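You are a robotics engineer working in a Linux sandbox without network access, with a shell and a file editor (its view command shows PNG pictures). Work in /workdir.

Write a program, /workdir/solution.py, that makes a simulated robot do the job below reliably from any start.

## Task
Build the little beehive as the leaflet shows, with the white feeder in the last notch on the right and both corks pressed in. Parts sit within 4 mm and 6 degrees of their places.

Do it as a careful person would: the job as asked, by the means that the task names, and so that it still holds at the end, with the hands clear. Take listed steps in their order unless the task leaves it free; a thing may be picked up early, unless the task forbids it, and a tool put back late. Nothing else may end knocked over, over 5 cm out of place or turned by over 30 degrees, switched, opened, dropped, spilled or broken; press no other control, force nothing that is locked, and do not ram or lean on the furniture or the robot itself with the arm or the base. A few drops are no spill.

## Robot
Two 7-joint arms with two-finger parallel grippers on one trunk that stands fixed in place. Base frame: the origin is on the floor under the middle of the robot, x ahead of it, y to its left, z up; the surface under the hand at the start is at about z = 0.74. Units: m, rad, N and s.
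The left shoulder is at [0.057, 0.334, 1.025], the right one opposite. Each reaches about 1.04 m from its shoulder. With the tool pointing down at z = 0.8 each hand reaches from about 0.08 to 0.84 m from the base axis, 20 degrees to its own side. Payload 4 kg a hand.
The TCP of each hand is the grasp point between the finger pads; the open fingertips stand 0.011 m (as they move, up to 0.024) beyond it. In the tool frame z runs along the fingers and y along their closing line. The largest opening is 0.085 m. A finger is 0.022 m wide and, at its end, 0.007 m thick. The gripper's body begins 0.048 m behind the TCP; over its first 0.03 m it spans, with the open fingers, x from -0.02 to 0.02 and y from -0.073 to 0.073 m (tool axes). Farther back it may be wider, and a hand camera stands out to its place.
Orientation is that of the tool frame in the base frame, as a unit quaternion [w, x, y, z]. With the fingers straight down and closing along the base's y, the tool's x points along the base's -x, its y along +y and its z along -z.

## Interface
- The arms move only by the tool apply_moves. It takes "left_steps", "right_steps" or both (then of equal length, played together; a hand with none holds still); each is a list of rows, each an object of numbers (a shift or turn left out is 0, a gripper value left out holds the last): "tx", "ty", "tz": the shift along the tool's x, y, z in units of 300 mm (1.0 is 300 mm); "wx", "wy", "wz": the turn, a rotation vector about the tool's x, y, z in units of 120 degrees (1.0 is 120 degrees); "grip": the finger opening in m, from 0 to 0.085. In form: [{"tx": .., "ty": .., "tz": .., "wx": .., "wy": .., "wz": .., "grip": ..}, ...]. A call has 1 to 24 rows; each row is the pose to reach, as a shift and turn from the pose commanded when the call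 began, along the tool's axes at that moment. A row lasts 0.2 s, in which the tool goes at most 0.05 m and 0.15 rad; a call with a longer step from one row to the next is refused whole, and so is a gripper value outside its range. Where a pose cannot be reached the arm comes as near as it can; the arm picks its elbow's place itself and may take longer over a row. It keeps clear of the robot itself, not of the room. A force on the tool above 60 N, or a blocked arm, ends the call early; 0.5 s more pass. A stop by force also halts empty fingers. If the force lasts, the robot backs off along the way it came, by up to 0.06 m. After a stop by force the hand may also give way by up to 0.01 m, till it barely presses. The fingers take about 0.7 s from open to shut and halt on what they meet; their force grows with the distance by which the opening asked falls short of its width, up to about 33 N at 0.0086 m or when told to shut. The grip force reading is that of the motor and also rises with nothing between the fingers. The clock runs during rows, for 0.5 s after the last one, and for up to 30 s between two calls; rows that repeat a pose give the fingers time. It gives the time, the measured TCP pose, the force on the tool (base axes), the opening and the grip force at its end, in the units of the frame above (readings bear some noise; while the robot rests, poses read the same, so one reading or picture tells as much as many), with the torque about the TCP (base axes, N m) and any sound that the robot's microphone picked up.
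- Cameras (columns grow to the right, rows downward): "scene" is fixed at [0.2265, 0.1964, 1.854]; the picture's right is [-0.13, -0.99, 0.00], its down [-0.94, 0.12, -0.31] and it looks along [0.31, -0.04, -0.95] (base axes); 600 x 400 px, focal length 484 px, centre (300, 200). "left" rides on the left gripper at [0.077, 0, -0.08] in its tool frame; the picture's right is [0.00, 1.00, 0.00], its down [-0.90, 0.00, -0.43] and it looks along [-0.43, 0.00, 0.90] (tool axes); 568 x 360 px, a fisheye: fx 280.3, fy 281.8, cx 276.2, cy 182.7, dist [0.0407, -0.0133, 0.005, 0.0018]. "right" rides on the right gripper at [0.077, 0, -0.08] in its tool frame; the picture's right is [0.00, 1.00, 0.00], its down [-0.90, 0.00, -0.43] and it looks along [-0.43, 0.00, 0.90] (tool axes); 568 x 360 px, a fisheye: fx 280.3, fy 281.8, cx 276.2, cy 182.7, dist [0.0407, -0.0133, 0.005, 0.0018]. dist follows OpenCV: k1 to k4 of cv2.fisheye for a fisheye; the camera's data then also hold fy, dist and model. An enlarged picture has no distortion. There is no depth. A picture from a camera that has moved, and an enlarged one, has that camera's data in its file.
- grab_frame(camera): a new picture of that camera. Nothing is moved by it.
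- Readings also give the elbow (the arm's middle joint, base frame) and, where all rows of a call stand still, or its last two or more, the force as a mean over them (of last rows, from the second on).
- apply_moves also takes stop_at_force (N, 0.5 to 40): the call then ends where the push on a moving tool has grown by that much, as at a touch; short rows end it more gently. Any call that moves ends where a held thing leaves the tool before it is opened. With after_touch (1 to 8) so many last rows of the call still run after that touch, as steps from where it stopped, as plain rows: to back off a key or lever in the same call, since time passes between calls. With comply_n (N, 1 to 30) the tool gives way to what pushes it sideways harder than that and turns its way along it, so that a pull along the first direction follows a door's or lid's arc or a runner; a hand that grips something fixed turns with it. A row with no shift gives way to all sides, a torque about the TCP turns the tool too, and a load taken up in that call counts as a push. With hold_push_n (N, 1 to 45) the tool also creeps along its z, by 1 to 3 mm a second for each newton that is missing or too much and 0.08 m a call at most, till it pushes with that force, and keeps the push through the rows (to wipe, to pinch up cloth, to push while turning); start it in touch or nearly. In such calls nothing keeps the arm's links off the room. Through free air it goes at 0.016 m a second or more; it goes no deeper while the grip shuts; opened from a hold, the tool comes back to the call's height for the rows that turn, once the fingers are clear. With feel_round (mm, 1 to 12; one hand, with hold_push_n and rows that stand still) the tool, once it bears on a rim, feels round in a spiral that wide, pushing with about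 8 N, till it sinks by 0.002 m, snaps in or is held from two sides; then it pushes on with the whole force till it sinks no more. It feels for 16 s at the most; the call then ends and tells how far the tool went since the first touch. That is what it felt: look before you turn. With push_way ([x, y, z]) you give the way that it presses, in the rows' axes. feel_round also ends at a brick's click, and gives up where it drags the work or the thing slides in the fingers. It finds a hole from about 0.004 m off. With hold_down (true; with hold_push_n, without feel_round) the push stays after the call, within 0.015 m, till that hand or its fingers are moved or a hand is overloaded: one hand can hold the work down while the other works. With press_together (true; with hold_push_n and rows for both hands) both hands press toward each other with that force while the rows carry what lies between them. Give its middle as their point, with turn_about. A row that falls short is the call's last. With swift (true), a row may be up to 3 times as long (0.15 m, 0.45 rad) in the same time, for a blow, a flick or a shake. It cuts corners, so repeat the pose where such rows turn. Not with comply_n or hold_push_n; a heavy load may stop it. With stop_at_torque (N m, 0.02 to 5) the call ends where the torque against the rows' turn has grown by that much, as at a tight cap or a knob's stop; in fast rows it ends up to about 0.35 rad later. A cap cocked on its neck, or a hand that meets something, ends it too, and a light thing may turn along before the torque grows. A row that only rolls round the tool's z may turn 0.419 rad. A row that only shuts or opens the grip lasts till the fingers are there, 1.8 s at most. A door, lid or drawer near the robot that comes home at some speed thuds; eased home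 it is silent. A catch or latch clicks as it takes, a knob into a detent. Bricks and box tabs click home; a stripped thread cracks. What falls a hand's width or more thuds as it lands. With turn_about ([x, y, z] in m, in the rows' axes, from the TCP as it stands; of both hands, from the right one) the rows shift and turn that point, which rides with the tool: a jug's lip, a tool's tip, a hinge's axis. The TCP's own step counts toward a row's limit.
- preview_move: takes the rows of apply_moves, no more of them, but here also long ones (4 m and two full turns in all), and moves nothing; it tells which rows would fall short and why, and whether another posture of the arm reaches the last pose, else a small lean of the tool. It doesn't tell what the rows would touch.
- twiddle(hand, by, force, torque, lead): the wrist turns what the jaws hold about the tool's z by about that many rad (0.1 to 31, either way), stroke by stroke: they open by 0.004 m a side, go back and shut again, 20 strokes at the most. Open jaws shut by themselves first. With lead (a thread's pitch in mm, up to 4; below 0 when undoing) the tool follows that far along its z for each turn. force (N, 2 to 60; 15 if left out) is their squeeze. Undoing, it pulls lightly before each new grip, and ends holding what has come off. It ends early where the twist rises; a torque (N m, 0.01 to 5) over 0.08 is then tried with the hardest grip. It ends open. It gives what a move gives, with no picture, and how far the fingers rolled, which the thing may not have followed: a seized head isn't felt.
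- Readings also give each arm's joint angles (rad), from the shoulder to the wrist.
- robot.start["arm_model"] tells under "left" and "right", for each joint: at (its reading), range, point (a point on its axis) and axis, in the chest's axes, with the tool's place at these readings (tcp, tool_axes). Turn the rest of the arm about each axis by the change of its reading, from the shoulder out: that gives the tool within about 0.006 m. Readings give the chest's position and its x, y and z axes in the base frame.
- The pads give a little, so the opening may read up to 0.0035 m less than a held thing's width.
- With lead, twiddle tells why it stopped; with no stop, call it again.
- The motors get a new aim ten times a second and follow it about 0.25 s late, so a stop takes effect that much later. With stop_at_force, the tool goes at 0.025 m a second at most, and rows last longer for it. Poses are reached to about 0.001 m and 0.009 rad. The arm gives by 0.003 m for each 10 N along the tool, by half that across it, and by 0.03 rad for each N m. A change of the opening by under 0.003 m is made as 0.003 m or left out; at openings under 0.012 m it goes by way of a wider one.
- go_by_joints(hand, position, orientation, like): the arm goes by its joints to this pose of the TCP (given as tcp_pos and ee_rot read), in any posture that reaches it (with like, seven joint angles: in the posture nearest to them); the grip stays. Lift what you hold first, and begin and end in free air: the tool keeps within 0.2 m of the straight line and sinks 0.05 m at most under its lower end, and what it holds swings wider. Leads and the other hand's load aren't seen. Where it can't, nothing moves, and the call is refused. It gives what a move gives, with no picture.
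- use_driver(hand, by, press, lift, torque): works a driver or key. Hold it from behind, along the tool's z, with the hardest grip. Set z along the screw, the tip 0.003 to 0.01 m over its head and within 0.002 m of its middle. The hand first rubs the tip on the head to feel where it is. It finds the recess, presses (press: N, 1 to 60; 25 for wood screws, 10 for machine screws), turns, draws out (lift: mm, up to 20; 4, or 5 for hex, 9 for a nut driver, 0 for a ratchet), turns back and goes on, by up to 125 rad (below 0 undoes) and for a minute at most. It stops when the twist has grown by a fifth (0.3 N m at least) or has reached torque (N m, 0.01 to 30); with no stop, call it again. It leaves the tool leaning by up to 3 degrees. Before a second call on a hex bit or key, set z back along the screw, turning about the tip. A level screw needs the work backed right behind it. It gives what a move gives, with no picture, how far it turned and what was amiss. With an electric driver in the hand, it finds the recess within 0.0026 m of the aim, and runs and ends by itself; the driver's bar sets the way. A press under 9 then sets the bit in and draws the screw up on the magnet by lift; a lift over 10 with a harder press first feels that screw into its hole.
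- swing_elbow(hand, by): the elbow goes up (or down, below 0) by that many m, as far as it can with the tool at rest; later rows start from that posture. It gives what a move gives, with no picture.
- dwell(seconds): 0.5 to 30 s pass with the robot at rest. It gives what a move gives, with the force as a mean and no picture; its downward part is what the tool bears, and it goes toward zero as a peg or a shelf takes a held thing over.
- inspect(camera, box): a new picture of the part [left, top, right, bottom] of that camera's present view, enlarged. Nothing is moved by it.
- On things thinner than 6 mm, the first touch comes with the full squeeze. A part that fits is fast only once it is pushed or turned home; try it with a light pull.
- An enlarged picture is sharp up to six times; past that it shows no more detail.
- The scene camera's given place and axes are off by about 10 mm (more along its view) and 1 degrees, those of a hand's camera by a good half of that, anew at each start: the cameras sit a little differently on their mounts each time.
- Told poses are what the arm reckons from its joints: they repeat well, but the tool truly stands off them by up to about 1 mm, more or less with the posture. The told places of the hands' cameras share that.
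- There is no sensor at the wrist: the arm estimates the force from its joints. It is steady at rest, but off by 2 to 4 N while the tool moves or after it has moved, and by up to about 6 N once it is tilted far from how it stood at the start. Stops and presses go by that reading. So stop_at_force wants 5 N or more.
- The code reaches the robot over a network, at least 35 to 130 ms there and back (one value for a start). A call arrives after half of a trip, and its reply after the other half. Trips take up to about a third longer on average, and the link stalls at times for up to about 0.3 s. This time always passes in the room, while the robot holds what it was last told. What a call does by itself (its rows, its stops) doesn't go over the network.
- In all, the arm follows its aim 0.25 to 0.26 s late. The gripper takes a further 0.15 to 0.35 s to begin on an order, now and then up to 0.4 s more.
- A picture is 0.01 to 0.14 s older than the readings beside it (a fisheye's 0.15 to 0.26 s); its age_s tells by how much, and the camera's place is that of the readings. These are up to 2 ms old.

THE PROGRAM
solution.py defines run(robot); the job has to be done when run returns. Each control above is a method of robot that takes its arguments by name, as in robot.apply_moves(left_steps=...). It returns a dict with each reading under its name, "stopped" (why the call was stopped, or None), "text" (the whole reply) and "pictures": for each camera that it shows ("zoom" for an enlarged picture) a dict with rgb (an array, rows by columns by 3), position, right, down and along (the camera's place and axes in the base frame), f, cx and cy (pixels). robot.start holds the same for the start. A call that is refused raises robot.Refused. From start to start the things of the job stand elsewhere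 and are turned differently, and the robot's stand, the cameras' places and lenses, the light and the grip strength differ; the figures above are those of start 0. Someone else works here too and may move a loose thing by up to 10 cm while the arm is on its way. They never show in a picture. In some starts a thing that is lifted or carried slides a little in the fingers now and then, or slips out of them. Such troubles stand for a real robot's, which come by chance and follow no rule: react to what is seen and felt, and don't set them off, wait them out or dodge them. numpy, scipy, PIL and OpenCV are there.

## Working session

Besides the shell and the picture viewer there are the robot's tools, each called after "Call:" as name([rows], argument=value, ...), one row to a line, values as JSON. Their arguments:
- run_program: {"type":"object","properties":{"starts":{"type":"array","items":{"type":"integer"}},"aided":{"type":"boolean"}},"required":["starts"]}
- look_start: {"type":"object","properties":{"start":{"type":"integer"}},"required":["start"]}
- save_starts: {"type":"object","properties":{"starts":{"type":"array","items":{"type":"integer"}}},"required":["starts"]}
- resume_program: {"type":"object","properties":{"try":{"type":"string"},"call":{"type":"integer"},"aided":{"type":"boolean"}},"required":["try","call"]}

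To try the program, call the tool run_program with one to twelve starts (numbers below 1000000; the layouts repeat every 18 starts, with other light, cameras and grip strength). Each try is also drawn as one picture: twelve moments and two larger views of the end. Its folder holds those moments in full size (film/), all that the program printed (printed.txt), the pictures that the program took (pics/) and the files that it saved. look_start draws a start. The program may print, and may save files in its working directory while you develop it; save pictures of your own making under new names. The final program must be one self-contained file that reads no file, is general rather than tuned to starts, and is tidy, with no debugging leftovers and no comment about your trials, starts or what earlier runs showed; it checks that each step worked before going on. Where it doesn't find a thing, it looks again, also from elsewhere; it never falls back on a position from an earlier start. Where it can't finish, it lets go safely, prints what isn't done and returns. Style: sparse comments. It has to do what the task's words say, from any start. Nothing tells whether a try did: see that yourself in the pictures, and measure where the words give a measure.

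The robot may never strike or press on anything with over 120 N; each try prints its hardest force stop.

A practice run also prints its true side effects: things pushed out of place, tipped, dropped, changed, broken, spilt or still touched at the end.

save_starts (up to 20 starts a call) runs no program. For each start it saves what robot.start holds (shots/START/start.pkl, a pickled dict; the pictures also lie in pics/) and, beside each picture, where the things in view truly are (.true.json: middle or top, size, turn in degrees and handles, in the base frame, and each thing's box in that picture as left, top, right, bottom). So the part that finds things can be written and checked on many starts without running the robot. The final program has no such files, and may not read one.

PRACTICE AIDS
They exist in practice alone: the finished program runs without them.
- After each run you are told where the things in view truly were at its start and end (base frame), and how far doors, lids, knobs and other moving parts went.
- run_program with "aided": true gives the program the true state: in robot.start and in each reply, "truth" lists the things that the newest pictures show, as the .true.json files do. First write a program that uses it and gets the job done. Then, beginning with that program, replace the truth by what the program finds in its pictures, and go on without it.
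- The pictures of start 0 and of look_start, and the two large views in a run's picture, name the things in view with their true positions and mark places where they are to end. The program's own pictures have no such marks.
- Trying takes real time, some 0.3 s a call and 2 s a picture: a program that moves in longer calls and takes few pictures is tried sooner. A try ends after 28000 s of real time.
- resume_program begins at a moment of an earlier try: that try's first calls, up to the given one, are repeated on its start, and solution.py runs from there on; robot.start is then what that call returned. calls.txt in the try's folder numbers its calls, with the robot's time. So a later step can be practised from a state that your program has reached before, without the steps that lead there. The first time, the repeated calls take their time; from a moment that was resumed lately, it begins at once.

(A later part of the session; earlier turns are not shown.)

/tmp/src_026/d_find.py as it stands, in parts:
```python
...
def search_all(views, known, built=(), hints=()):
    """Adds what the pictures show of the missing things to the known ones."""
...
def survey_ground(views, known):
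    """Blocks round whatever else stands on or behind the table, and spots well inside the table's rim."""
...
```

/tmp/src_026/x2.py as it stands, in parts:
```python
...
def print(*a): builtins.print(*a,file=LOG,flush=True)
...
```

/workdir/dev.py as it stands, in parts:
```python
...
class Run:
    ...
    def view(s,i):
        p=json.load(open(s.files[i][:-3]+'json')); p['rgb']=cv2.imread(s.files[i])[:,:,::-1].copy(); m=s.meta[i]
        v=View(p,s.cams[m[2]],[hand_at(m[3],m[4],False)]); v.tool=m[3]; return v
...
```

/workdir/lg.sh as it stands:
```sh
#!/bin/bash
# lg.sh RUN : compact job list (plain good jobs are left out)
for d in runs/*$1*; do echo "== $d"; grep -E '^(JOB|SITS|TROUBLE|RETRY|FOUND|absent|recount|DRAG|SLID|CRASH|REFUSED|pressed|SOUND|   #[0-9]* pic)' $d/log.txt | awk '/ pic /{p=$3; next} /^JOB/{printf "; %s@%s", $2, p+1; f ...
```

Call:
run_program(starts=[264,265,266,267,268,269,270,271,272,273,274,275])

```text
start 264: the program ran to its end; ended at 1812 s after 943 calls; force stops 0; side effects: none; picture: runs/027_start264/film.png
truly, at the start (base frame, m): hive floor middle [0.513, -0.075, 0.753], turned -96.0 degrees; floor screen middle [0.313, 0.039, 0.748], turned -97.0 degrees; corner post middle [0.617, 0.459, 0.807], turned 109.0 degrees; corner post middle [0.653, 0.277, 0.807], turned 39.0 degrees; corner post middle [0.392, 0.325, 0.807], turned 52.0 degrees; corner post middle [0.487, 0.362, 0.807], turned -78.0 degrees; hive front middle [0.325, 0.217, 0.796], turned -94.0 degrees; hive back middle [0.478, 0.207, 0.796], turned -94.0 degrees; hive side middle [0.378, 0.213, 0.796], turned -94.0 degrees; hive side middle [0.428, 0.21, 0.796], turned -94.0 degrees; entrance gate middle [0.52, 0.182,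 0.763], turned 73.0 degrees; comb frame middle [0.361, -0.294, 0.804], turned -86.0 degrees; comb frame middle [0.364, -0.334, 0.804], turned -86.0 degrees; comb frame middle [0.366, -0.374, 0.804], turned -86.0 degrees; comb frame middle [0.369, -0.414, 0.804], turned -86.0 degrees; comb frame middle [0.372, -0.454, 0.804], turned -86.0 degrees
truly, at the end (base frame, m): hive floor middle [0.513, -0.075, 0.753], turned -96.0 degrees; floor screen middle [0.531, -0.077, 0.768], turned -96.0 degrees; corner post middle [0.609, 0.013, 0.819], turned 174.0 degrees; corner post middle [0.454, -0.166, 0.819], turned -6.0 degrees; corner post middle [0.589, -0.18, 0.819], turned 84.0 degrees; corner post middle [0.473, 0.027, 0.819], turned -95.0 degrees; hive front middle [0.458, -0.069, 0.816], turned -96.0 degrees; hive back middle [0.602, -0.083, 0.816], turned -96.0 degrees; hive side middle [0.522, -0.176, 0.816], turned 174.0 degrees; hive side middle [0.542, 0.023, 0.816], turned 174.0 degrees; entrance gate middle [0.446, -0.067, 0.8], turned -96.0 degrees; comb frame middle [0.539, -0.006, 0.834], turned -96.0 degrees; comb frame middle [0.527, -0.118, 0.834], turned -96.0 degrees; comb frame middle [0.53, -0.09, 0.834], turned -96.0 degrees; hive roof middle [0.532, -0.077, 0.89], turned -95.0 degrees; feed hole cork middle [0.558, -0.149, 0.899], turned 18.0 degrees
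The hive is built.

start 265: the program ran to its end; ended at 1306 s after 718 calls; force stops 0; side effects: none; picture: runs/027_start265/film.png
truly, at the start (base frame, m): hive floor middle [0.492, 0.013, 0.753], turned 90.0 degrees; floor screen middle [0.293, 0.031, 0.748], turned -142.0 degrees; corner post middle [0.592, 0.365, 0.807], turned 83.0 degrees; corner post middle [0.601, 0.504, 0.807], turned -17.0 degrees; corner post middle [0.38, 0.503, 0.807], turned 75.0 degrees; corner post middle [0.221, 0.367, 0.807], turned -134.0 degrees; hive front middle [0.309, 0.311, 0.796], turned -91.0 degrees; hive back middle [0.463, 0.308, 0.796], turned -91.0 degrees; hive side middle [0.363, 0.31, 0.796], turned -91.0 degrees; hive side middle [0.413, 0.309, 0.796], turned -91.0 degrees; entrance gate middle [0.643, 0.121, 0.743], turned 132.0 degrees; comb frame middle [0.307, -0.189, 0.804], turned -82.0 degrees; comb frame middle [0.312, -0.229, 0.804], turned -82.0 degrees; comb frame middle [0.318, -0.269, 0.804], turned -82.0 degrees; comb frame middle [0.324, -0.308, 0.804], turned -82.0 degrees; comb frame middle [0.329, -0.348, 0.804], turned -82.0 degrees
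truly, at the end (base frame, m): hive floor middle [0.492, 0.013, 0.753], turned 90.0 degrees; floor screen middle [0.473, 0.013, 0.768], turned -90.0 degrees; corner post middle [0.542, -0.084, 0.819], turned 90.0 degrees; corner post middle [0.406, 0.11, 0.819], turned -90.0 degrees; corner post middle [0.406, -0.085, 0.819], turned 0.0 degrees; corner post middle [0.542, 0.11, 0.819], turned -180.0 degrees; hive front middle [0.548, 0.013, 0.816], turned 90.0 degrees; hive back middle [0.403, 0.012, 0.816], turned -90.0 degrees; hive side middle [0.474, 0.113, 0.816], turned -180.0 degrees; hive side middle [0.474, -0.087, 0.816], turned -180.0 degrees; entrance gate middle [0.561, 0.014, 0.8], turned 90.0 degrees; comb frame middle [0.474, -0.057, 0.834], turned -90.0 degrees; comb frame middle [0.474, -0.03, 0.834], turned -90.0 degrees; comb frame middle [0.474, -0.002, 0.834], turned -90.0 degrees; comb frame middle [0.474, 0.054, 0.834], turned 90.0 degrees; comb frame middle [0.475, 0.027, 0.834], turned 90.0 degrees
The hive is built.

start 266: the program did not end by itself; ended at 105 s after 50 calls; force stops 0; side effects: none; picture: runs/027_start266/film.png
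truly, at the start (base frame, m): hive floor middle [0.547, 0.11, 0.753], turned 16.0 degrees; floor screen middle [0.33, 0.147, 0.748], turned 4.0 degrees; corner post middle [0.52, 0.577, 0.807], turned -124.0 degrees; corner post middle [0.495, 0.303, 0.803], turned 177.0 degrees; corner post middle [0.676, 0.445, 0.807], turned 134.0 degrees; corner post middle [0.642, 0.377, 0.807], turned -79.0 degrees; hive front middle [0.312, 0.388, 0.796], turned -91.0 degrees; hive back middle [0.461, 0.386, 0.796], turned -91.0 degrees; hive side middle [0.365, 0.387, 0.796], turned -91.0 degrees; hive side middle [0.415, 0.387, 0.796], turned -91.0 degrees; entrance gate middle [0.66, 0.57, 0.743], turned 20.0 degrees; comb frame middle [0.362, -0.082, 0.804], turned -91.0 degrees; comb frame middle [0.361, -0.122, 0.804], turned -91.0 degrees; comb frame middle [0.36, -0.162, 0.804], turned -91.0 degrees; comb frame middle [0.36, -0.202, 0.804], turned -91.0 degrees; comb frame middle [0.359, -0.242, 0.804], turned -91.0 degrees
truly, at the end (base frame, m): hive floor middle [0.547, 0.11, 0.753], turned 16.0 degrees; floor screen middle [0.33, 0.147, 0.748], turned 4.0 degrees; corner post middle [0.52, 0.577, 0.807], turned -124.0 degrees; corner post middle [0.495, 0.303, 0.803], turned 177.0 degrees; corner post middle [0.676, 0.445, 0.807], turned 134.0 degrees; corner post middle [0.642, 0.377, 0.807], turned -79.0 degrees; hive front middle [0.312, 0.388, 0.796], turned -91.0 degrees; hive back middle [0.461, 0.386, 0.796], turned -91.0 degrees; hive side middle [0.365, 0.387, 0.796], turned -91.0 degrees; hive side middle [0.415, 0.387, 0.796], turned -91.0 degrees; entrance gate middle [0.66, 0.57, 0.743], turned 20.0 degrees; comb frame middle [0.362, -0.082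, 0.804], turned -91.0 degrees; comb frame middle [0.361, -0.122, 0.804], turned -91.0 degrees; comb frame middle [0.36, -0.162, 0.804], turned -91.0 degrees; comb frame middle [0.36, -0.202, 0.804], turned -91.0 degrees; comb frame middle [0.359, -0.242, 0.804], turned -91.0 degrees

start 267: the program ran to its end; ended at 1396 s after 786 calls; force stops 0; side effects: none; picture: runs/027_start267/film.png
truly, at the start (base frame, m): hive floor middle [0.557, -0.015, 0.753], turned -91.0 degrees; floor screen middle [0.374, -0.025, 0.748], turned 180.0 degrees; corner post middle [0.759, 0.51, 0.755], turned 117.0 degrees; corner post middle [0.609, 0.509, 0.807], turned -99.0 degrees; corner post middle [0.327, 0.291, 0.807], turned 87.0 degrees; corner post middle [0.338, 0.131, 0.807], turned -106.0 degrees; hive front middle [0.411, 0.272, 0.796], turned -96.0 degrees; hive back middle [0.563, 0.256, 0.796], turned -96.0 degrees; hive side middle [0.464, 0.266, 0.796], turned -96.0 degrees; hive side middle [0.513, 0.261, 0.796], turned -96.0 degrees; entrance gate middle [0.797, 0.041, 0.743], turned -84.0 degrees; comb frame middle [0.397, -0.22, 0.804], turned -84.0 degrees; comb frame middle [0.401, -0.26, 0.804], turned -84.0 degrees; comb frame middle [0.405, -0.299, 0.804], turned -84.0 degrees; comb frame middle [0.409, -0.339, 0.804], turned -84.0 degrees; comb frame middle [0.413, -0.379, 0.804], turned -84.0 degrees
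truly, at the end (base frame, m): hive floor middle [0.557, -0.015, 0.753], turned -91.0 degrees; floor screen middle [0.575, -0.016, 0.768], turned -91.0 degrees; corner post middle [0.505, -0.112, 0.819], turned -1.0 degrees; corner post middle [0.645, 0.08, 0.819], turned 179.0 degrees; corner post middle [0.641, -0.114, 0.819], turned 89.0 degrees; corner post middle [0.508, 0.082, 0.819], turned -92.0 degrees; hive front middle [0.5, -0.014, 0.816], turned -91.0 degrees; hive back middle [0.645, -0.017, 0.816], turned -91.0 degrees; hive side middle [0.573, -0.116, 0.816], turned 179.0 degrees; hive side middle [0.577, 0.084, 0.816], turned 179.0 degrees; entrance gate middle [0.488, -0.015, 0.8], turned -91.0 degrees; comb frame middle [0.576, 0.055, 0.834], turned -91.0 degrees; comb frame middle [0.575, 0.026, 0.834], turned -91.0 degrees; comb frame middle [0.574, -0.001, 0.834], turned -91.0 degrees; comb frame middle [0.575, -0.029, 0.834], turned -91.0 degrees; comb frame middle [0.574, -0.057, 0.834], turned -91.0 degrees
The hive is built.

start 268: the program ran to its end; ended at 1317 s after 760 calls; force stops 0; side effects: none; picture: runs/027_start268/film.png
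truly, at the start (base frame, m): hive floor middle [0.621, 0.107, 0.753], turned 87.0 degrees; floor screen middle [0.408, 0.117, 0.748], turned 47.0 degrees; corner post middle [0.544, 0.578, 0.807], turned 151.0 degrees; corner post middle [0.61, 0.605, 0.807], turned -68.0 degrees; corner post middle [0.719, 0.359, 0.807], turned -133.0 degrees; corner post middle [0.468, 0.485, 0.807], turned -101.0 degrees; hive front middle [0.395, 0.317, 0.796], turned -80.0 degrees; hive back middle [0.546, 0.343, 0.796], turned -80.0 degrees; hive side middle [0.447, 0.326, 0.796], turned -80.0 degrees; hive side middle [0.497, 0.335, 0.796], turned -80.0 degrees; entrance gate middle [0.704, 0.5, 0.743], turned -4.0 degrees; comb frame middle [0.409, -0.122, 0.804], turned -92.0 degrees; comb frame middle [0.408, -0.162, 0.804], turned -92.0 degrees; comb frame middle [0.406, -0.202, 0.804], turned -92.0 degrees; comb frame middle [0.404, -0.242, 0.804], turned -92.0 degrees; comb frame middle [0.402, -0.282, 0.804], turned -92.0 degrees
truly, at the end (base frame, m): hive floor middle [0.621, 0.107, 0.753], turned 87.0 degrees; floor screen middle [0.603, 0.108, 0.768], turned 87.0 degrees; corner post middle [0.665, 0.007, 0.819], turned 87.0 degrees; corner post middle [0.529, 0.015, 0.819], turned -3.0 degrees; corner post middle [0.677, 0.201, 0.819], turned 176.0 degrees; corner post middle [0.54, 0.209, 0.819], turned -93.0 degrees; hive front middle [0.676, 0.103, 0.816], turned 86.0 degrees; hive back middle [0.531, 0.112, 0.816], turned -93.0 degrees; hive side middle [0.609, 0.208, 0.816], turned -3.0 degrees; hive side middle [0.597, 0.008, 0.816], turned 177.0 degrees; entrance gate middle [0.689, 0.103, 0.8], turned 86.0 degrees; comb frame middle [0.598,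 0.038, 0.834], turned -93.0 degrees; comb frame middle [0.6, 0.066, 0.834], turned -93.0 degrees; comb frame middle [0.601, 0.094, 0.834], turned -93.0 degrees; comb frame middle [0.604, 0.121, 0.834], turned -94.0 degrees; comb frame middle [0.605, 0.149, 0.834], turned -93.0 degrees
The hive is built.

start 269: the program ran to its end; ended at 1437 s after 846 calls; force stops 0; side effects: none; picture: runs/027_start269/film.png
truly, at the start (base frame, m): hive floor middle [0.651, -0.063, 0.753], turned -89.0 degrees; floor screen middle [0.442, 0.049, 0.748], turned -93.0 degrees; corner post middle [0.679, 0.185, 0.823], turned 92.0 degrees; corner post middle [0.74, 0.097, 0.807], turned -105.0 degrees; corner post middle [0.776, 0.341, 0.807], turned -163.0 degrees; corner post middle [0.761, 0.405, 0.807], turned 159.0 degrees; hive front middle [0.442, 0.316, 0.796], turned -118.0 degrees; hive back middle [0.577, 0.243, 0.796], turned -118.0 degrees; hive side middle [0.489, 0.291, 0.796], turned -118.0 degrees; hive side middle [0.533, 0.267, 0.796], turned -118.0 degrees; entrance gate middle [0.532, 0.107, 0.743], turned 102.0 degrees; comb frame middle [0.456, -0.244, 0.804], turned -90.0 degrees; comb frame middle [0.456, -0.284, 0.804], turned -90.0 degrees; comb frame middle [0.456, -0.324, 0.804], turned -90.0 degrees; comb frame middle [0.456, -0.364, 0.804], turned -90.0 degrees; comb frame middle [0.456, -0.404, 0.804], turned -90.0 degrees
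truly, at the end (base frame, m): hive floor middle [0.651, -0.063, 0.753], turned -89.0 degrees; floor screen middle [0.669, -0.063, 0.768], turned -89.0 degrees; corner post middle [0.739, -0.158, 0.819], turned 92.0 degrees; corner post middle [0.599, 0.033, 0.819], turned -89.0 degrees; corner post middle [0.735, 0.035, 0.819], turned -179.0 degrees; corner post middle [0.603, -0.161, 0.819], turned 2.0 degrees; hive front middle [0.594, -0.064, 0.816], turned -89.0 degrees; hive back middle [0.74, -0.061, 0.816], turned -89.0 degrees; hive side middle [0.672, -0.163, 0.816], turned -179.0 degrees; hive side middle [0.667, 0.037, 0.816], turned -179.0 degrees; entrance gate middle [0.582, -0.064, 0.8], turned -89.0 degrees; comb frame middle [0.667, 0.008, 0.834], turned -89.0 degrees; comb frame middle [0.668, -0.02, 0.834], turned -89.0 degrees; comb frame middle [0.669, -0.049, 0.834], turned -89.0 degrees; comb frame middle [0.669, -0.076, 0.834], turned -89.0 degrees; comb frame middle [0.67, -0.104, 0.834], turned -89.0 degrees
The hive is built.

start 270: the program ran to its end; ended at 1283 s after 703 calls; force stops 0; side effects: none; picture: runs/027_start270/film.png
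truly, at the start (base frame, m): hive floor middle [0.605, 0.081, 0.753], turned -179.0 degrees; floor screen middle [0.426, 0.102, 0.748], turned -97.0 degrees; corner post middle [0.571, 0.518, 0.807], turned -38.0 degrees; corner post middle [0.378, 0.358, 0.807], turned -165.0 degrees; corner post middle [0.735, 0.544, 0.807], turned 83.0 degrees; corner post middle [0.482, 0.496, 0.807], turned -48.0 degrees; hive front middle [0.454, 0.357, 0.796], turned -95.0 degrees; hive back middle [0.607, 0.345, 0.796], turned -95.0 degrees; hive side middle [0.507, 0.353, 0.796], turned -95.0 degrees; hive side middle [0.557, 0.349, 0.796], turned -95.0 degrees; entrance gate middle [0.656, -0.062, 0.749], turned 88.0 degrees; comb frame middle [0.461, -0.131, 0.804], turned -90.0 degrees; comb frame middle [0.461, -0.171, 0.804], turned -90.0 degrees; comb frame middle [0.461, -0.211, 0.804], turned -90.0 degrees; comb frame middle [0.461, -0.251, 0.804], turned -90.0 degrees; comb frame middle [0.46, -0.291, 0.804], turned -90.0 degrees
truly, at the end (base frame, m): hive floor middle [0.606, 0.081, 0.753], turned -179.0 degrees; floor screen middle [0.606, 0.063, 0.768], turned -180.0 degrees; corner post middle [0.51, -0.006, 0.819], turned 1.0 degrees; corner post middle [0.702, 0.132, 0.819], turned -179.0 degrees; corner post middle [0.704, -0.004, 0.819], turned 91.0 degrees; corner post middle [0.508, 0.13, 0.819], turned -89.0 degrees; hive front middle [0.605, 0.137, 0.816], turned -179.0 degrees; hive back middle [0.607, -0.008, 0.816], turned -179.0 degrees; hive side middle [0.706, 0.064, 0.816], turned -89.0 degrees; hive side middle [0.505, 0.062, 0.816], turned -90.0 degrees; entrance gate middle [0.606, 0.149, 0.8], turned -179.0 degrees; comb frame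 middle [0.676, 0.064, 0.834], turned -179.0 degrees; comb frame middle [0.648, 0.064, 0.834], turned 1.0 degrees; comb frame middle [0.62, 0.063, 0.834], turned -179.0 degrees; comb frame middle [0.592, 0.063, 0.834], turned -179.0 degrees; comb frame middle [0.565, 0.062, 0.834], turned 1.0 degrees
The hive is built.

start 271: the program ran to its end; ended at 1653 s after 854 calls; force stops 0; side effects: none; picture: runs/027_start271/film.png
truly, at the start (base frame, m): hive floor middle [0.552, 0.1, 0.753], turned -90.0 degrees; floor screen middle [0.384, 0.123, 0.748], turned -79.0 degrees; corner post middle [0.584, 0.543, 0.807], turned -177.0 degrees; corner post middle [0.469, 0.27, 0.807], turned -31.0 degrees; corner post middle [0.555, 0.477, 0.755], turned -74.0 degrees; corner post middle [0.439, 0.601, 0.755], turned 91.0 degrees; hive front middle [0.364, 0.377, 0.796], turned -92.0 degrees; hive back middle [0.517, 0.369, 0.796], turned -91.0 degrees; hive side middle [0.417, 0.375, 0.796], turned -92.0 degrees; hive side middle [0.467, 0.374, 0.796], turned -92.0 degrees; entrance gate middle [0.727, 0.162, 0.743], turned 175.0 degrees; comb frame middle [0.41, -0.092, 0.804], turned -85.0 degrees; comb frame middle [0.414, -0.132, 0.804], turned -85.0 degrees; comb frame middle [0.417, -0.171, 0.804], turned -85.0 degrees; comb frame middle [0.421, -0.211, 0.804], turned -85.0 degrees; comb frame middle [0.424, -0.251, 0.804], turned -85.0 degrees
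truly, at the end (base frame, m): hive floor middle [0.552, 0.1, 0.753], turned -90.0 degrees; floor screen middle [0.57, 0.1, 0.768], turned -90.0 degrees; corner post middle [0.638, 0.197, 0.819], turned -179.0 degrees; corner post middle [0.502, 0.197, 0.819], turned -90.0 degrees; corner post middle [0.502, 0.003, 0.819], turned 0.0 degrees; corner post middle [0.638, 0.003, 0.819], turned 90.0 degrees; hive front middle [0.496, 0.1, 0.816], turned -90.0 degrees; hive back middle [0.641, 0.1, 0.816], turned -90.0 degrees; hive side middle [0.57, 0.2, 0.816], turned -180.0 degrees; hive side middle [0.571, 0.0, 0.816], turned 180.0 degrees; entrance gate middle [0.483, 0.1, 0.8], turned -90.0 degrees; comb frame middle [0.57, 0.17, 0.834], turned -90.0 degrees; comb frame middle [0.57, 0.142, 0.834], turned -90.0 degrees; comb frame middle [0.57, 0.114, 0.834], turned -90.0 degrees; comb frame middle [0.57, 0.086, 0.834], turned -90.0 degrees; comb frame middle [0.57, 0.058, 0.834], turned -90.0 degrees
The hive is built.

start 272: the program ran to its end; ended at 1628 s after 785 calls; force stops 0; side effects: none; picture: runs/027_start272/film.png
truly, at the start (base frame, m): hive floor middle [0.502, 0.05, 0.753], turned -90.0 degrees; floor screen middle [0.342, 0.116, 0.748], turned -88.0 degrees; corner post middle [0.642, 0.25, 0.807], turned 161.0 degrees; corner post middle [0.482, 0.515, 0.807], turned -80.0 degrees; corner post middle [0.657, 0.457, 0.807], turned 169.0 degrees; corner post middle [0.653, 0.363, 0.807], turned 42.0 degrees; hive front middle [0.36, 0.312, 0.796], turned -80.0 degrees; hive back middle [0.51, 0.337, 0.796], turned -80.0 degrees; hive side middle [0.412, 0.32, 0.796], turned -80.0 degrees; hive side middle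 [0.461, 0.329, 0.796], turned -80.0 degrees; entrance gate middle [0.73, 0.046, 0.743], turned 144.0 degrees; comb frame middle [0.352, -0.129, 0.804], turned -92.0 degrees; comb frame middle [0.35, -0.169, 0.804], turned -92.0 degrees; comb frame middle [0.348, -0.209, 0.804], turned -92.0 degrees; comb frame middle [0.347, -0.249, 0.804], turned -92.0 degrees; comb frame middle [0.345, -0.289, 0.804], turned -92.0 degrees
truly, at the end (base frame, m): hive floor middle [0.502, 0.05, 0.753], turned -90.0 degrees; floor screen middle [0.52, 0.05, 0.768], turned -90.0 degrees; corner post middle [0.588, 0.147, 0.819], turned 180.0 degrees; corner post middle [0.452, 0.147, 0.819], turned -90.0 degrees; corner post middle [0.588, -0.047, 0.819], turned 90.0 degrees; corner post middle [0.452, -0.047, 0.819], turned 0.0 degrees; hive front middle [0.446, 0.05, 0.816], turned -90.0 degrees; hive back middle [0.592, 0.05, 0.816], turned -90.0 degrees; hive side middle [0.52, 0.15, 0.816], turned 180.0 degrees; hive side middle [0.52, -0.05, 0.816], turned 180.0 degrees; entrance gate middle [0.433, 0.05, 0.8], turned -90.0 degrees; comb frame middle [0.52, 0.12, 0.834], turned -90.0 degrees; comb frame middle [0.52, 0.092, 0.834], turned -90.0 degrees; comb frame middle [0.52, 0.064, 0.834], turned -90.0 degrees; comb frame middle [0.521, 0.037, 0.834], turned -90.0 degrees; hive roof middle [0.52, 0.05, 0.89], turned -90.0 degrees
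The hive is built.

start 273: the program ran to its end; ended at 1549 s after 779 calls; force stops 0; side effects: none; picture: runs/027_start273/film.png
truly, at the start (base frame, m): hive floor middle [0.558, -0.031, 0.753], turned -88.0 degrees; floor screen middle [0.379, 0.011, 0.748], turned -97.0 degrees; corner post middle [0.697, 0.438, 0.807], turned 93.0 degrees; corner post middle [0.542, 0.452, 0.807], turned 42.0 degrees; corner post middle [0.511, 0.396, 0.807], turned 88.0 degrees; corner post middle [0.449, 0.155, 0.807], turned -15.0 degrees; hive front middle [0.393, 0.287, 0.796], turned -96.0 degrees; hive back middle [0.546, 0.271, 0.796], turned -96.0 degrees; hive side middle [0.446, 0.282, 0.796], turned -96.0 degrees; hive side middle [0.496, 0.277, 0.796], turned -96.0 degrees; entrance gate middle [0.344, 0.25, 0.743], turned -1.0 degrees; comb frame middle [0.397, -0.233, 0.804], turned -86.0 degrees; comb frame middle [0.4, -0.272, 0.804], turned -86.0 degrees; comb frame middle [0.403, -0.312, 0.804], turned -86.0 degrees; comb frame middle [0.406, -0.352, 0.804], turned -86.0 degrees; comb frame middle [0.409, -0.392, 0.804], turned -86.0 degrees
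truly, at the end (base frame, m): hive floor middle [0.558, -0.031, 0.753], turned -88.0 degrees; floor screen middle [0.576, -0.03, 0.768], turned -89.0 degrees; corner post middle [0.511, -0.129, 0.819], turned 1.0 degrees; corner post middle [0.505, 0.065, 0.819], turned -88.0 degrees; corner post middle [0.641, 0.069, 0.819], turned -178.0 degrees; corner post middle [0.647, -0.125, 0.819], turned 92.0 degrees; hive front middle [0.503, -0.032, 0.816], turned -88.0 degrees; hive back middle [0.648, -0.027, 0.816], turned -88.0 degrees; hive side middle [0.58, -0.13, 0.816], turned -178.0 degrees; hive side middle [0.574, 0.07, 0.816], turned -178.0 degrees; entrance gate middle [0.49, -0.033, 0.8], turned -88.0 degrees; comb frame middle [0.574, 0.041, 0.834], turned -89.0 degrees; comb frame middle [0.575, 0.013, 0.834], turned -88.0 degrees; comb frame middle [0.576, -0.016, 0.834], turned -88.0 degrees; comb frame middle [0.577, -0.043, 0.834], turned -88.0 degrees; comb frame middle [0.578, -0.071, 0.834], turned -88.0 degrees
The hive is built.

start 274: the program ran to its end; ended at 1429 s after 807 calls; force stops 0; side effects: none; picture: runs/027_start274/film.png
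truly, at the start (base frame, m): hive floor middle [0.669, 0.018, 0.753], turned -85.0 degrees; floor screen middle [0.471, 0.056, 0.748], turned -179.0 degrees; corner post middle [0.903, 0.347, 0.755], turned 39.0 degrees; corner post middle [0.532, 0.458, 0.807], turned -168.0 degrees; corner post middle [0.596, 0.203, 0.807], turned 106.0 degrees; corner post middle [0.676, 0.575, 0.807], turned 15.0 degrees; hive front middle [0.451, 0.35, 0.796], turned -91.0 degrees; hive back middle [0.604, 0.348, 0.796], turned -91.0 degrees; hive side middle [0.504, 0.349, 0.796], turned -91.0 degrees; hive side middle [0.554, 0.348, 0.796], turned -91.0 degrees; entrance gate middle [0.413, 0.191, 0.743], turned 49.0 degrees; comb frame middle [0.446, -0.128, 0.804], turned -88.0 degrees; comb frame middle [0.448, -0.168, 0.804], turned -88.0 degrees; comb frame middle [0.449, -0.208, 0.804], turned -88.0 degrees; comb frame middle [0.45, -0.248, 0.804], turned -88.0 degrees; comb frame middle [0.451, -0.288, 0.804], turned -88.0 degrees
truly, at the end (base frame, m): hive floor middle [0.67, 0.018, 0.753], turned -85.0 degrees; floor screen middle [0.688, 0.019, 0.768], turned -85.0 degrees; corner post middle [0.764, -0.071, 0.819], turned 95.0 degrees; corner post middle [0.612, 0.11, 0.819], turned -85.0 degrees; corner post middle [0.747, 0.122, 0.819], turned -175.0 degrees; corner post middle [0.628, -0.083, 0.819], turned 5.0 degrees; hive front middle [0.614, 0.013, 0.816], turned -85.0 degrees; hive back middle [0.759, 0.026, 0.816], turned -85.0 degrees; hive side middle [0.697, -0.08, 0.816], turned -175.0 degrees; hive side middle [0.68, 0.119, 0.816], turned -175.0 degrees; entrance gate middle [0.601, 0.012, 0.8], turned -85.0 degrees; comb frame middle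 [0.682, 0.09, 0.834], turned -85.0 degrees; comb frame middle [0.685, 0.061, 0.834], turned -85.0 degrees; comb frame middle [0.686, 0.033, 0.834], turned -85.0 degrees; comb frame middle [0.689, 0.005, 0.834], turned -85.0 degrees; comb frame middle [0.691, -0.022, 0.834], turned -85.0 degrees
The hive is built.

start 275: the program ran to its end; ended at 1722 s after 845 calls; force stops 0; side effects: none; picture: runs/027_start275/film.png
truly, at the start (base frame, m): hive floor middle [0.544, -0.054, 0.753], turned -89.0 degrees; floor screen middle [0.381, -0.073, 0.748], turned -87.0 degrees; corner post middle [0.699, 0.411, 0.807], turned -32.0 degrees; corner post middle [0.741, 0.263, 0.755], turned -80.0 degrees; corner post middle [0.693, 0.229, 0.807], turned 88.0 degrees; corner post middle [0.476, 0.109, 0.807], turned -179.0 degrees; hive front middle [0.367, 0.235, 0.796], turned -93.0 degrees; hive back middle [0.52, 0.229, 0.796], turned -93.0 degrees; hive side middle [0.42, 0.233, 0.796], turned -93.0 degrees; hive side middle [0.47, 0.231, 0.796], turned -93.0 degrees; entrance gate middle [0.716, -0.002, 0.743], turned 29.0 degrees; comb frame middle [0.4, -0.292, 0.804], turned -91.0 degrees; comb frame middle [0.399, -0.332, 0.804], turned -91.0 degrees; comb frame middle [0.398, -0.372, 0.804], turned -91.0 degrees; comb frame middle [0.398, -0.412, 0.804], turned -91.0 degrees; comb frame middle [0.397, -0.452, 0.804], turned -91.0 degrees
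truly, at the end (base frame, m): hive floor middle [0.544, -0.054, 0.753], turned -89.0 degrees; floor screen middle [0.562, -0.054, 0.768], turned -89.0 degrees; corner post middle [0.492, 0.042, 0.819], turned -89.0 degrees; corner post middle [0.632, -0.15, 0.819], turned 91.0 degrees; corner post middle [0.496, -0.152, 0.819], turned 1.0 degrees; corner post middle [0.628, 0.044, 0.819], turned -179.0 degrees; hive front middle [0.488, -0.055, 0.816], turned -89.0 degrees; hive back middle [0.633, -0.052, 0.816], turned -89.0 degrees; hive side middle [0.564, -0.154, 0.816], turned -179.0 degrees; hive side middle [0.561, 0.046, 0.816], turned -179.0 degrees; entrance gate middle [0.476, -0.055, 0.8], turned -89.0 degrees; comb frame middle [0.561, -0.012, 0.834], turned -89.0 degrees; comb frame middle [0.563, -0.067, 0.834], turned -89.0 degrees; comb frame middle [0.563, -0.095, 0.834], turned -89.0 degrees; comb frame middle [0.56, 0.017, 0.834], turned -89.0 degrees; hive roof middle [0.563, -0.053, 0.89], turned -89.0 degrees
The hive is built.
```

```bash
cd /workdir; ls -la --time-style=full-iso runs/027_start266 | head; tail -c 600 runs/027_start266/printed.txt; tail -25 runs/027_start266/log.txt | cut -c1-200; tail -3 runs/027_start266/calls.txt | cut -c1-200; ls -la --time-style=full-iso runs/027_start26[457]/log.txt
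```

```text
total 1896
drwxr-xr-x   4 agent agent    4096 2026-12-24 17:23:28.156673438 +0000 .
drwxr-xr-x 121 agent agent    4096 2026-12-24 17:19:10.476664020 +0000 ..
-rw-r--r--   1 agent agent    1030 1970-01-01 00:00:00.000000000 +0000 calls.txt
drwxr-xr-x   2 agent agent    4096 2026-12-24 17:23:27.924673429 +0000 film
-rw-r--r--   1 agent agent 1788045 1970-01-01 00:00:00.000000000 +0000 film.png
-rw-r--r--   1 agent agent    7774 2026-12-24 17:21:05.080668209 +0000 keep.pkl
-rw-r--r--   1 agent agent    3811 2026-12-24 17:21:19.636668741 +0000 log.txt
drwxr-xr-x   2 agent agent    4096 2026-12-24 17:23:18.456673083 +0000 pics
-rw-r--r--   1 agent agent       0 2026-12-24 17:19:04.208860106 +0000 printed.txt
calibrated 4 6 [ -1.2   0.7   2.7  -0.8   4.8   1.4 543.2 127.5 281.2  -0.1  -0.2  -0.5  -3.9  -1.5   0. ] 0.59
   #31 63s/77 l jgo [ 418.1  491.4 1040.7] F [0.8 0.  0.4] o 0.0853 q [-0.41  0.13  0.02  1.75 -0.01  1.14 -1.83]
   #32 66s/79 l jgo [ 159.9  625.4 1095.4] F [1.4 0.2 0.6] o 0.0853 q [-1.   -0.01  0.25  1.71  0.    1.44 -1.6 ]
   #33 71s/82 r jgo [ 247.2 -509.3 1098.6] F [ 0.  -1.8 -0.8] o 0.0853 q [-0.78 -0.39 -0.01  2.04 -0.    1.14  0.01]
   #34 pic 13
   #35 74s/86 r jgo [ 518.1 -485.6 1098.5] F [-2.4  0.  -0.5] o 0.0853 q [-0.33  0.16  0.    1.57 -0.    1.06  0.  ]
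   #36 pic 14
   #37 76s/89 r jgo [ 415.2 -303.1 1098.4] F [ 0.5 -0.5 -0.2] o 0.0853 q [ 0.05 -0.14 -0.02  1.88 -0.    1.06  0.01]
   #38 pic 15
   #39 79s/92 r jgo [ 244.2 -187.2 1098.5] F [ 0.3 -0.7 -0.3] o 0.0853 q [ 0.64 -0.46 -0.    2.07 -0.01  1.18  0.02]
   #40 pic 16
   #41 82s/96 r jgo [ 617.9 -154.  1098.6] F [-0.2 -1.1 -0.5] o 0.0853 q [ 0.32  0.4   0.03  1.24 -0.02  1.15  0.02]
   #42 pic 17
   #43 89s/102 r jgo [498.8  84.1 981.9] F [ 1.1 -0.8  0.1] o 0.0853 q [ 0.72  0.57 -0.05  1.32  0.04  1.    2.08]
   #44 pic 18
   #45 94s/107 r jgo [498.9  84.4 982.3] F [ 0.9  0.3 -1.6] o 0.0853 q [ 0.75  0.57 -0.    1.31  0.    1.01  0.7 ]
   #46 pic 19
   #47 99s/111 r jgo [498.6  84.8 981.8] F [-0.3  1.1 -0.9] o 0.0853 q [ 0.76  0.57  0.01  1.31 -0.    1.01 -0.7 ]
   #48 pic 20
   #49 104s/116 r jgo [498.8  84.3 982.5] F [-0.1 -0.1 -1.6] o 0.0853 q [ 0.78  0.57  0.04  1.31 -0.02  1.02 -2.08]
   #50 pic 21
calibrated 4 1 [ -0.1  -1.8   0.3  13.2   6.1   4.9 541.8 127.6 276.6  -0.3  -0.   -0.1  -1.    0.7   0.8] 0.7
search floor [0.79]
search roof [0.72]
search screen [0.81]
48 99.6 s inspect
49 104.4 s go_by_joints
50 104.7 s inspect
-rw-r--r-- 1 agent agent 94693 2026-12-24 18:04:42.036763856 +0000 runs/027_start264/log.txt
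-rw-r--r-- 1 agent agent 71832 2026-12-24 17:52:34.625536596 +0000 runs/027_start265/log.txt
-rw-r--r-- 1 agent agent 78950 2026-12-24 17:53:45.760807156 +0000 runs/027_start267/log.txt
```

```bash
cd /workdir; cat > lg2.sh <<'EOF'
#!/bin/bash
./lg.sh $1 | python3 -c "
import sys,re
for l in sys.stdin:
    l=re.sub(r'\|FOUND[^[]*\[\]','',l.rstrip()); l=re.sub(r' sits\([01]\.\d,q0\.[456]\d*\)','',l); l=re.sub(r'REFUSED \[[^]]*\]','REF',l).replace('pressed(True,True)','P')
    print(';'.join(p for p in l.split(';') if not re.fullmatch(r' [a-z]+@\d+(>\w+)?',p)),end=' ' if l.startswith('==') else '\n')"
EOF
chmod +x lg2.sh; ./lg2.sh 027_; for d in runs/027_*; do grep -E '^   #[0-9]+ [0-9]+s' $d/log.txt | tail -1 | awk '{printf "%s ", $2}'; done
```

```text
== runs/027_start264  ; gate@22>table slid(3,0,-12°) RETRY(7) slid(-1,-0,-0°) RETRY(7) slid(-0,-0,0°) RETRY(7) slid(-0,-0,-0°) RETRY(7) slid(-0,-0,-0°) RETRY(7) slid(-0,-0,0°) RETRY(7) slid(-0,-0,0°) RETRY(7) slid(-0,-0,0°) RETRY(7) |TROUBLE the gate does not go in slid(0,-0,0°) RETRY(26) slid(0,-0,0°) RETRY(26) slid(0,-0,0°) RETRY(26) slid(0,-0,0°) RETRY(26) slid(0,-0,0°) RETRY(26) slid(0,-0,0°) RETRY(26) slid(0,-0,0°) RETRY(26) slid(0,-0,0°) RETRY(26) |recount [] |recount []; gate@190>table |TROUBLE the gate is not where it was |recount []; frame@240 |absent ['feeder'] |recount []; cork@293>roof P P
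== runs/027_start265  ; cork@207>roof P P
== runs/027_start266 
== runs/027_start267  ; back@97 slid(0,4,-0°) slid(-0,-3,-0°); gate@125>rack |REF; gate@134>front sits(2.3,q0.64); cork@222>roof P P
== runs/027_start268  ; front@107 slid(0,3,-0°) slid(0,-3,0°) |recount [] |DRAG [-0.    0.11  0.  ] |recount []; roof@205 slid(2,3,0°) slid(-1,-3,-0°); cork@226>roof P P
== runs/027_start269  ; screen@22 |TROUBLE a part slipped out |recount []; post@55 slid(-2,5,0°); gate@127>front slid(-6,7,3°) RETRY(13) slid(1,-1,-0°) RETRY(14) slid(0,-0,-0°); frame@162 |absent ['feeder'] |recount []; feeder@206 |TROUBLE a part slipped out |recount []; feeder@213 |TROUBLE a part slipped out |recount []; roof@228 slid(-2,6,0°) slid(1,-3,0°); cork@245>roof P P
== runs/027_start270  ; screen@32 slid(-1,7,-0°); side@83 slid(-2,8,0°); cork@204>roof P P
== runs/027_start271  ; gate@22>strip RETRY(27) slid(0,-0,0°) RETRY(28) slid(-0,1,-0°) RETRY(26) slid(0,-0,0°) RETRY(26) slid(0,0,0°) RETRY(26) slid(-0,0,-0°) RETRY(26) slid(-0,-0,0°); post@70 |SOUND 'thud' |TROUBLE a part slipped out |recount []; post@103 RETRY(13) slid(-1,0,2°); side@132 slid(-0,7,0°); gate@168>front |REF slid(-0,2,4°); frame@207 slid(0,6,-0°); cork@256>roof P P
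== runs/027_start272  ; back@87 slid(-0,24,-1°); gate@118>rack slid(0,5,-0°); frame@154 |absent ['feeder'] |recount []; feeder@187 |TROUBLE the feeder is not where it was |recount []; roof@203 sits(2.3,q0.9); cork@226>roof P P
== runs/027_start273  ; front@102 |recount [] |DRAG [-0.02  -0.035  0.   ] |recount []; gate@135>front sits(2.8,q0.67); cork@222>roof P P
== runs/027_start274  ; screen@22 slid(2,5,-1°); post@51>table slid(-8,14,3°); post@59 |TROUBLE a part slipped out |recount []; feeder@201 sits(3.3,q0.79); roof@212 slid(2,4,-0°) slid(-2,-3,-0°); cork@232>roof P P
== runs/027_start275  ; screen@29 |TROUBLE a part slipped out |recount []; post@65>table slid(-1,0,4°); post@72 |TROUBLE the post is not where it was |recount []; front@129 slid(-0,6,-0°); gate@141>rack |REF; frame@179 slid(-0,5,-0°); frame@187 slid(-0,5,-0°); cork@239>roof P P
1812s/2731 1306s/2066 104s/116 1396s/2138 1317s/2040 1437s/2163 1283s/2039 1653s/2512 1628s/2440 1549s/2416 1429s/2221 1722s/2534 
```

```bash
cd /workdir; for d in runs/02[67]_*; do grep -oE '^   #[0-9]+ [0-9]+s/[0-9]+' $d/log.txt | awk -F/ '{if($2-p>m)m=$2-p; p=$2} END{printf "%d ", m}'; done; echo; ls -la --time-style=full-iso runs/027_start266/pics | tail -3; free -m; cat /sys/fs/cgroup/memory.max /sys/fs/cgroup/memory.events /sys/fs/cgroup/memory.peak 2>/dev/null; cat > t73.py <<'EOF'
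from dev import *
import resource
r=Run(sys.argv[1]); V=[r.view(i) for i in range(22)]
import dev
t=time.time()
def note(*a): print(round(time.time()-t),resource.getrusage(0).ru_maxrss//1024,*a)
dev.note=note
note('start'); K=[]; search_all(V,K); survey_ground(V,K); note('end')
EOF
timeout 400 python3 -u t73.py 027_start266 | cut -c1-150
```

```text
117 122 161 153 151 182 262 157 256 96 147 94 383 399 10 375 142 229 262 366 363 374 369 384 
-rw-r--r-- 1 agent agent 427607 1970-01-01 00:00:00.000000000 +0000 064_zoom.png
-rw-r--r-- 1 agent agent    200 1970-01-01 00:00:00.000000000 +0000 066_zoom.json
-rw-r--r-- 1 agent agent 434373 1970-01-01 00:00:00.000000000 +0000 066_zoom.png
               total        used        free      shared  buff/cache   available
Mem:            3984         406        3516          13         315        3578
Swap:              0           0           0
0 129 start
2 299 search floor [0.79]
3 332 search roof [0.72]
3 332 search screen [0.81]
8 374 search stand [0.64, 0.5, 0.4, 0.29]
11 383 search front [0.72]
13 383 search rack [0.23]
16 383 search back [0.63, 0.24, 0.28, 0.43]
17 387 search side [0.73, 0.75]
18 387 search strip [0.81]
21 388 search gate [0.86]
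36 414 search post [0.82, 0.78, 0.73, 0.38, 0.45, 0.43, 0.33, 0.34, 0.91]
37 414 search cork [0.82, 0.89]
37 414 search rack [0.21, 0.44, 0.44, 0.72]
39 414 end
```

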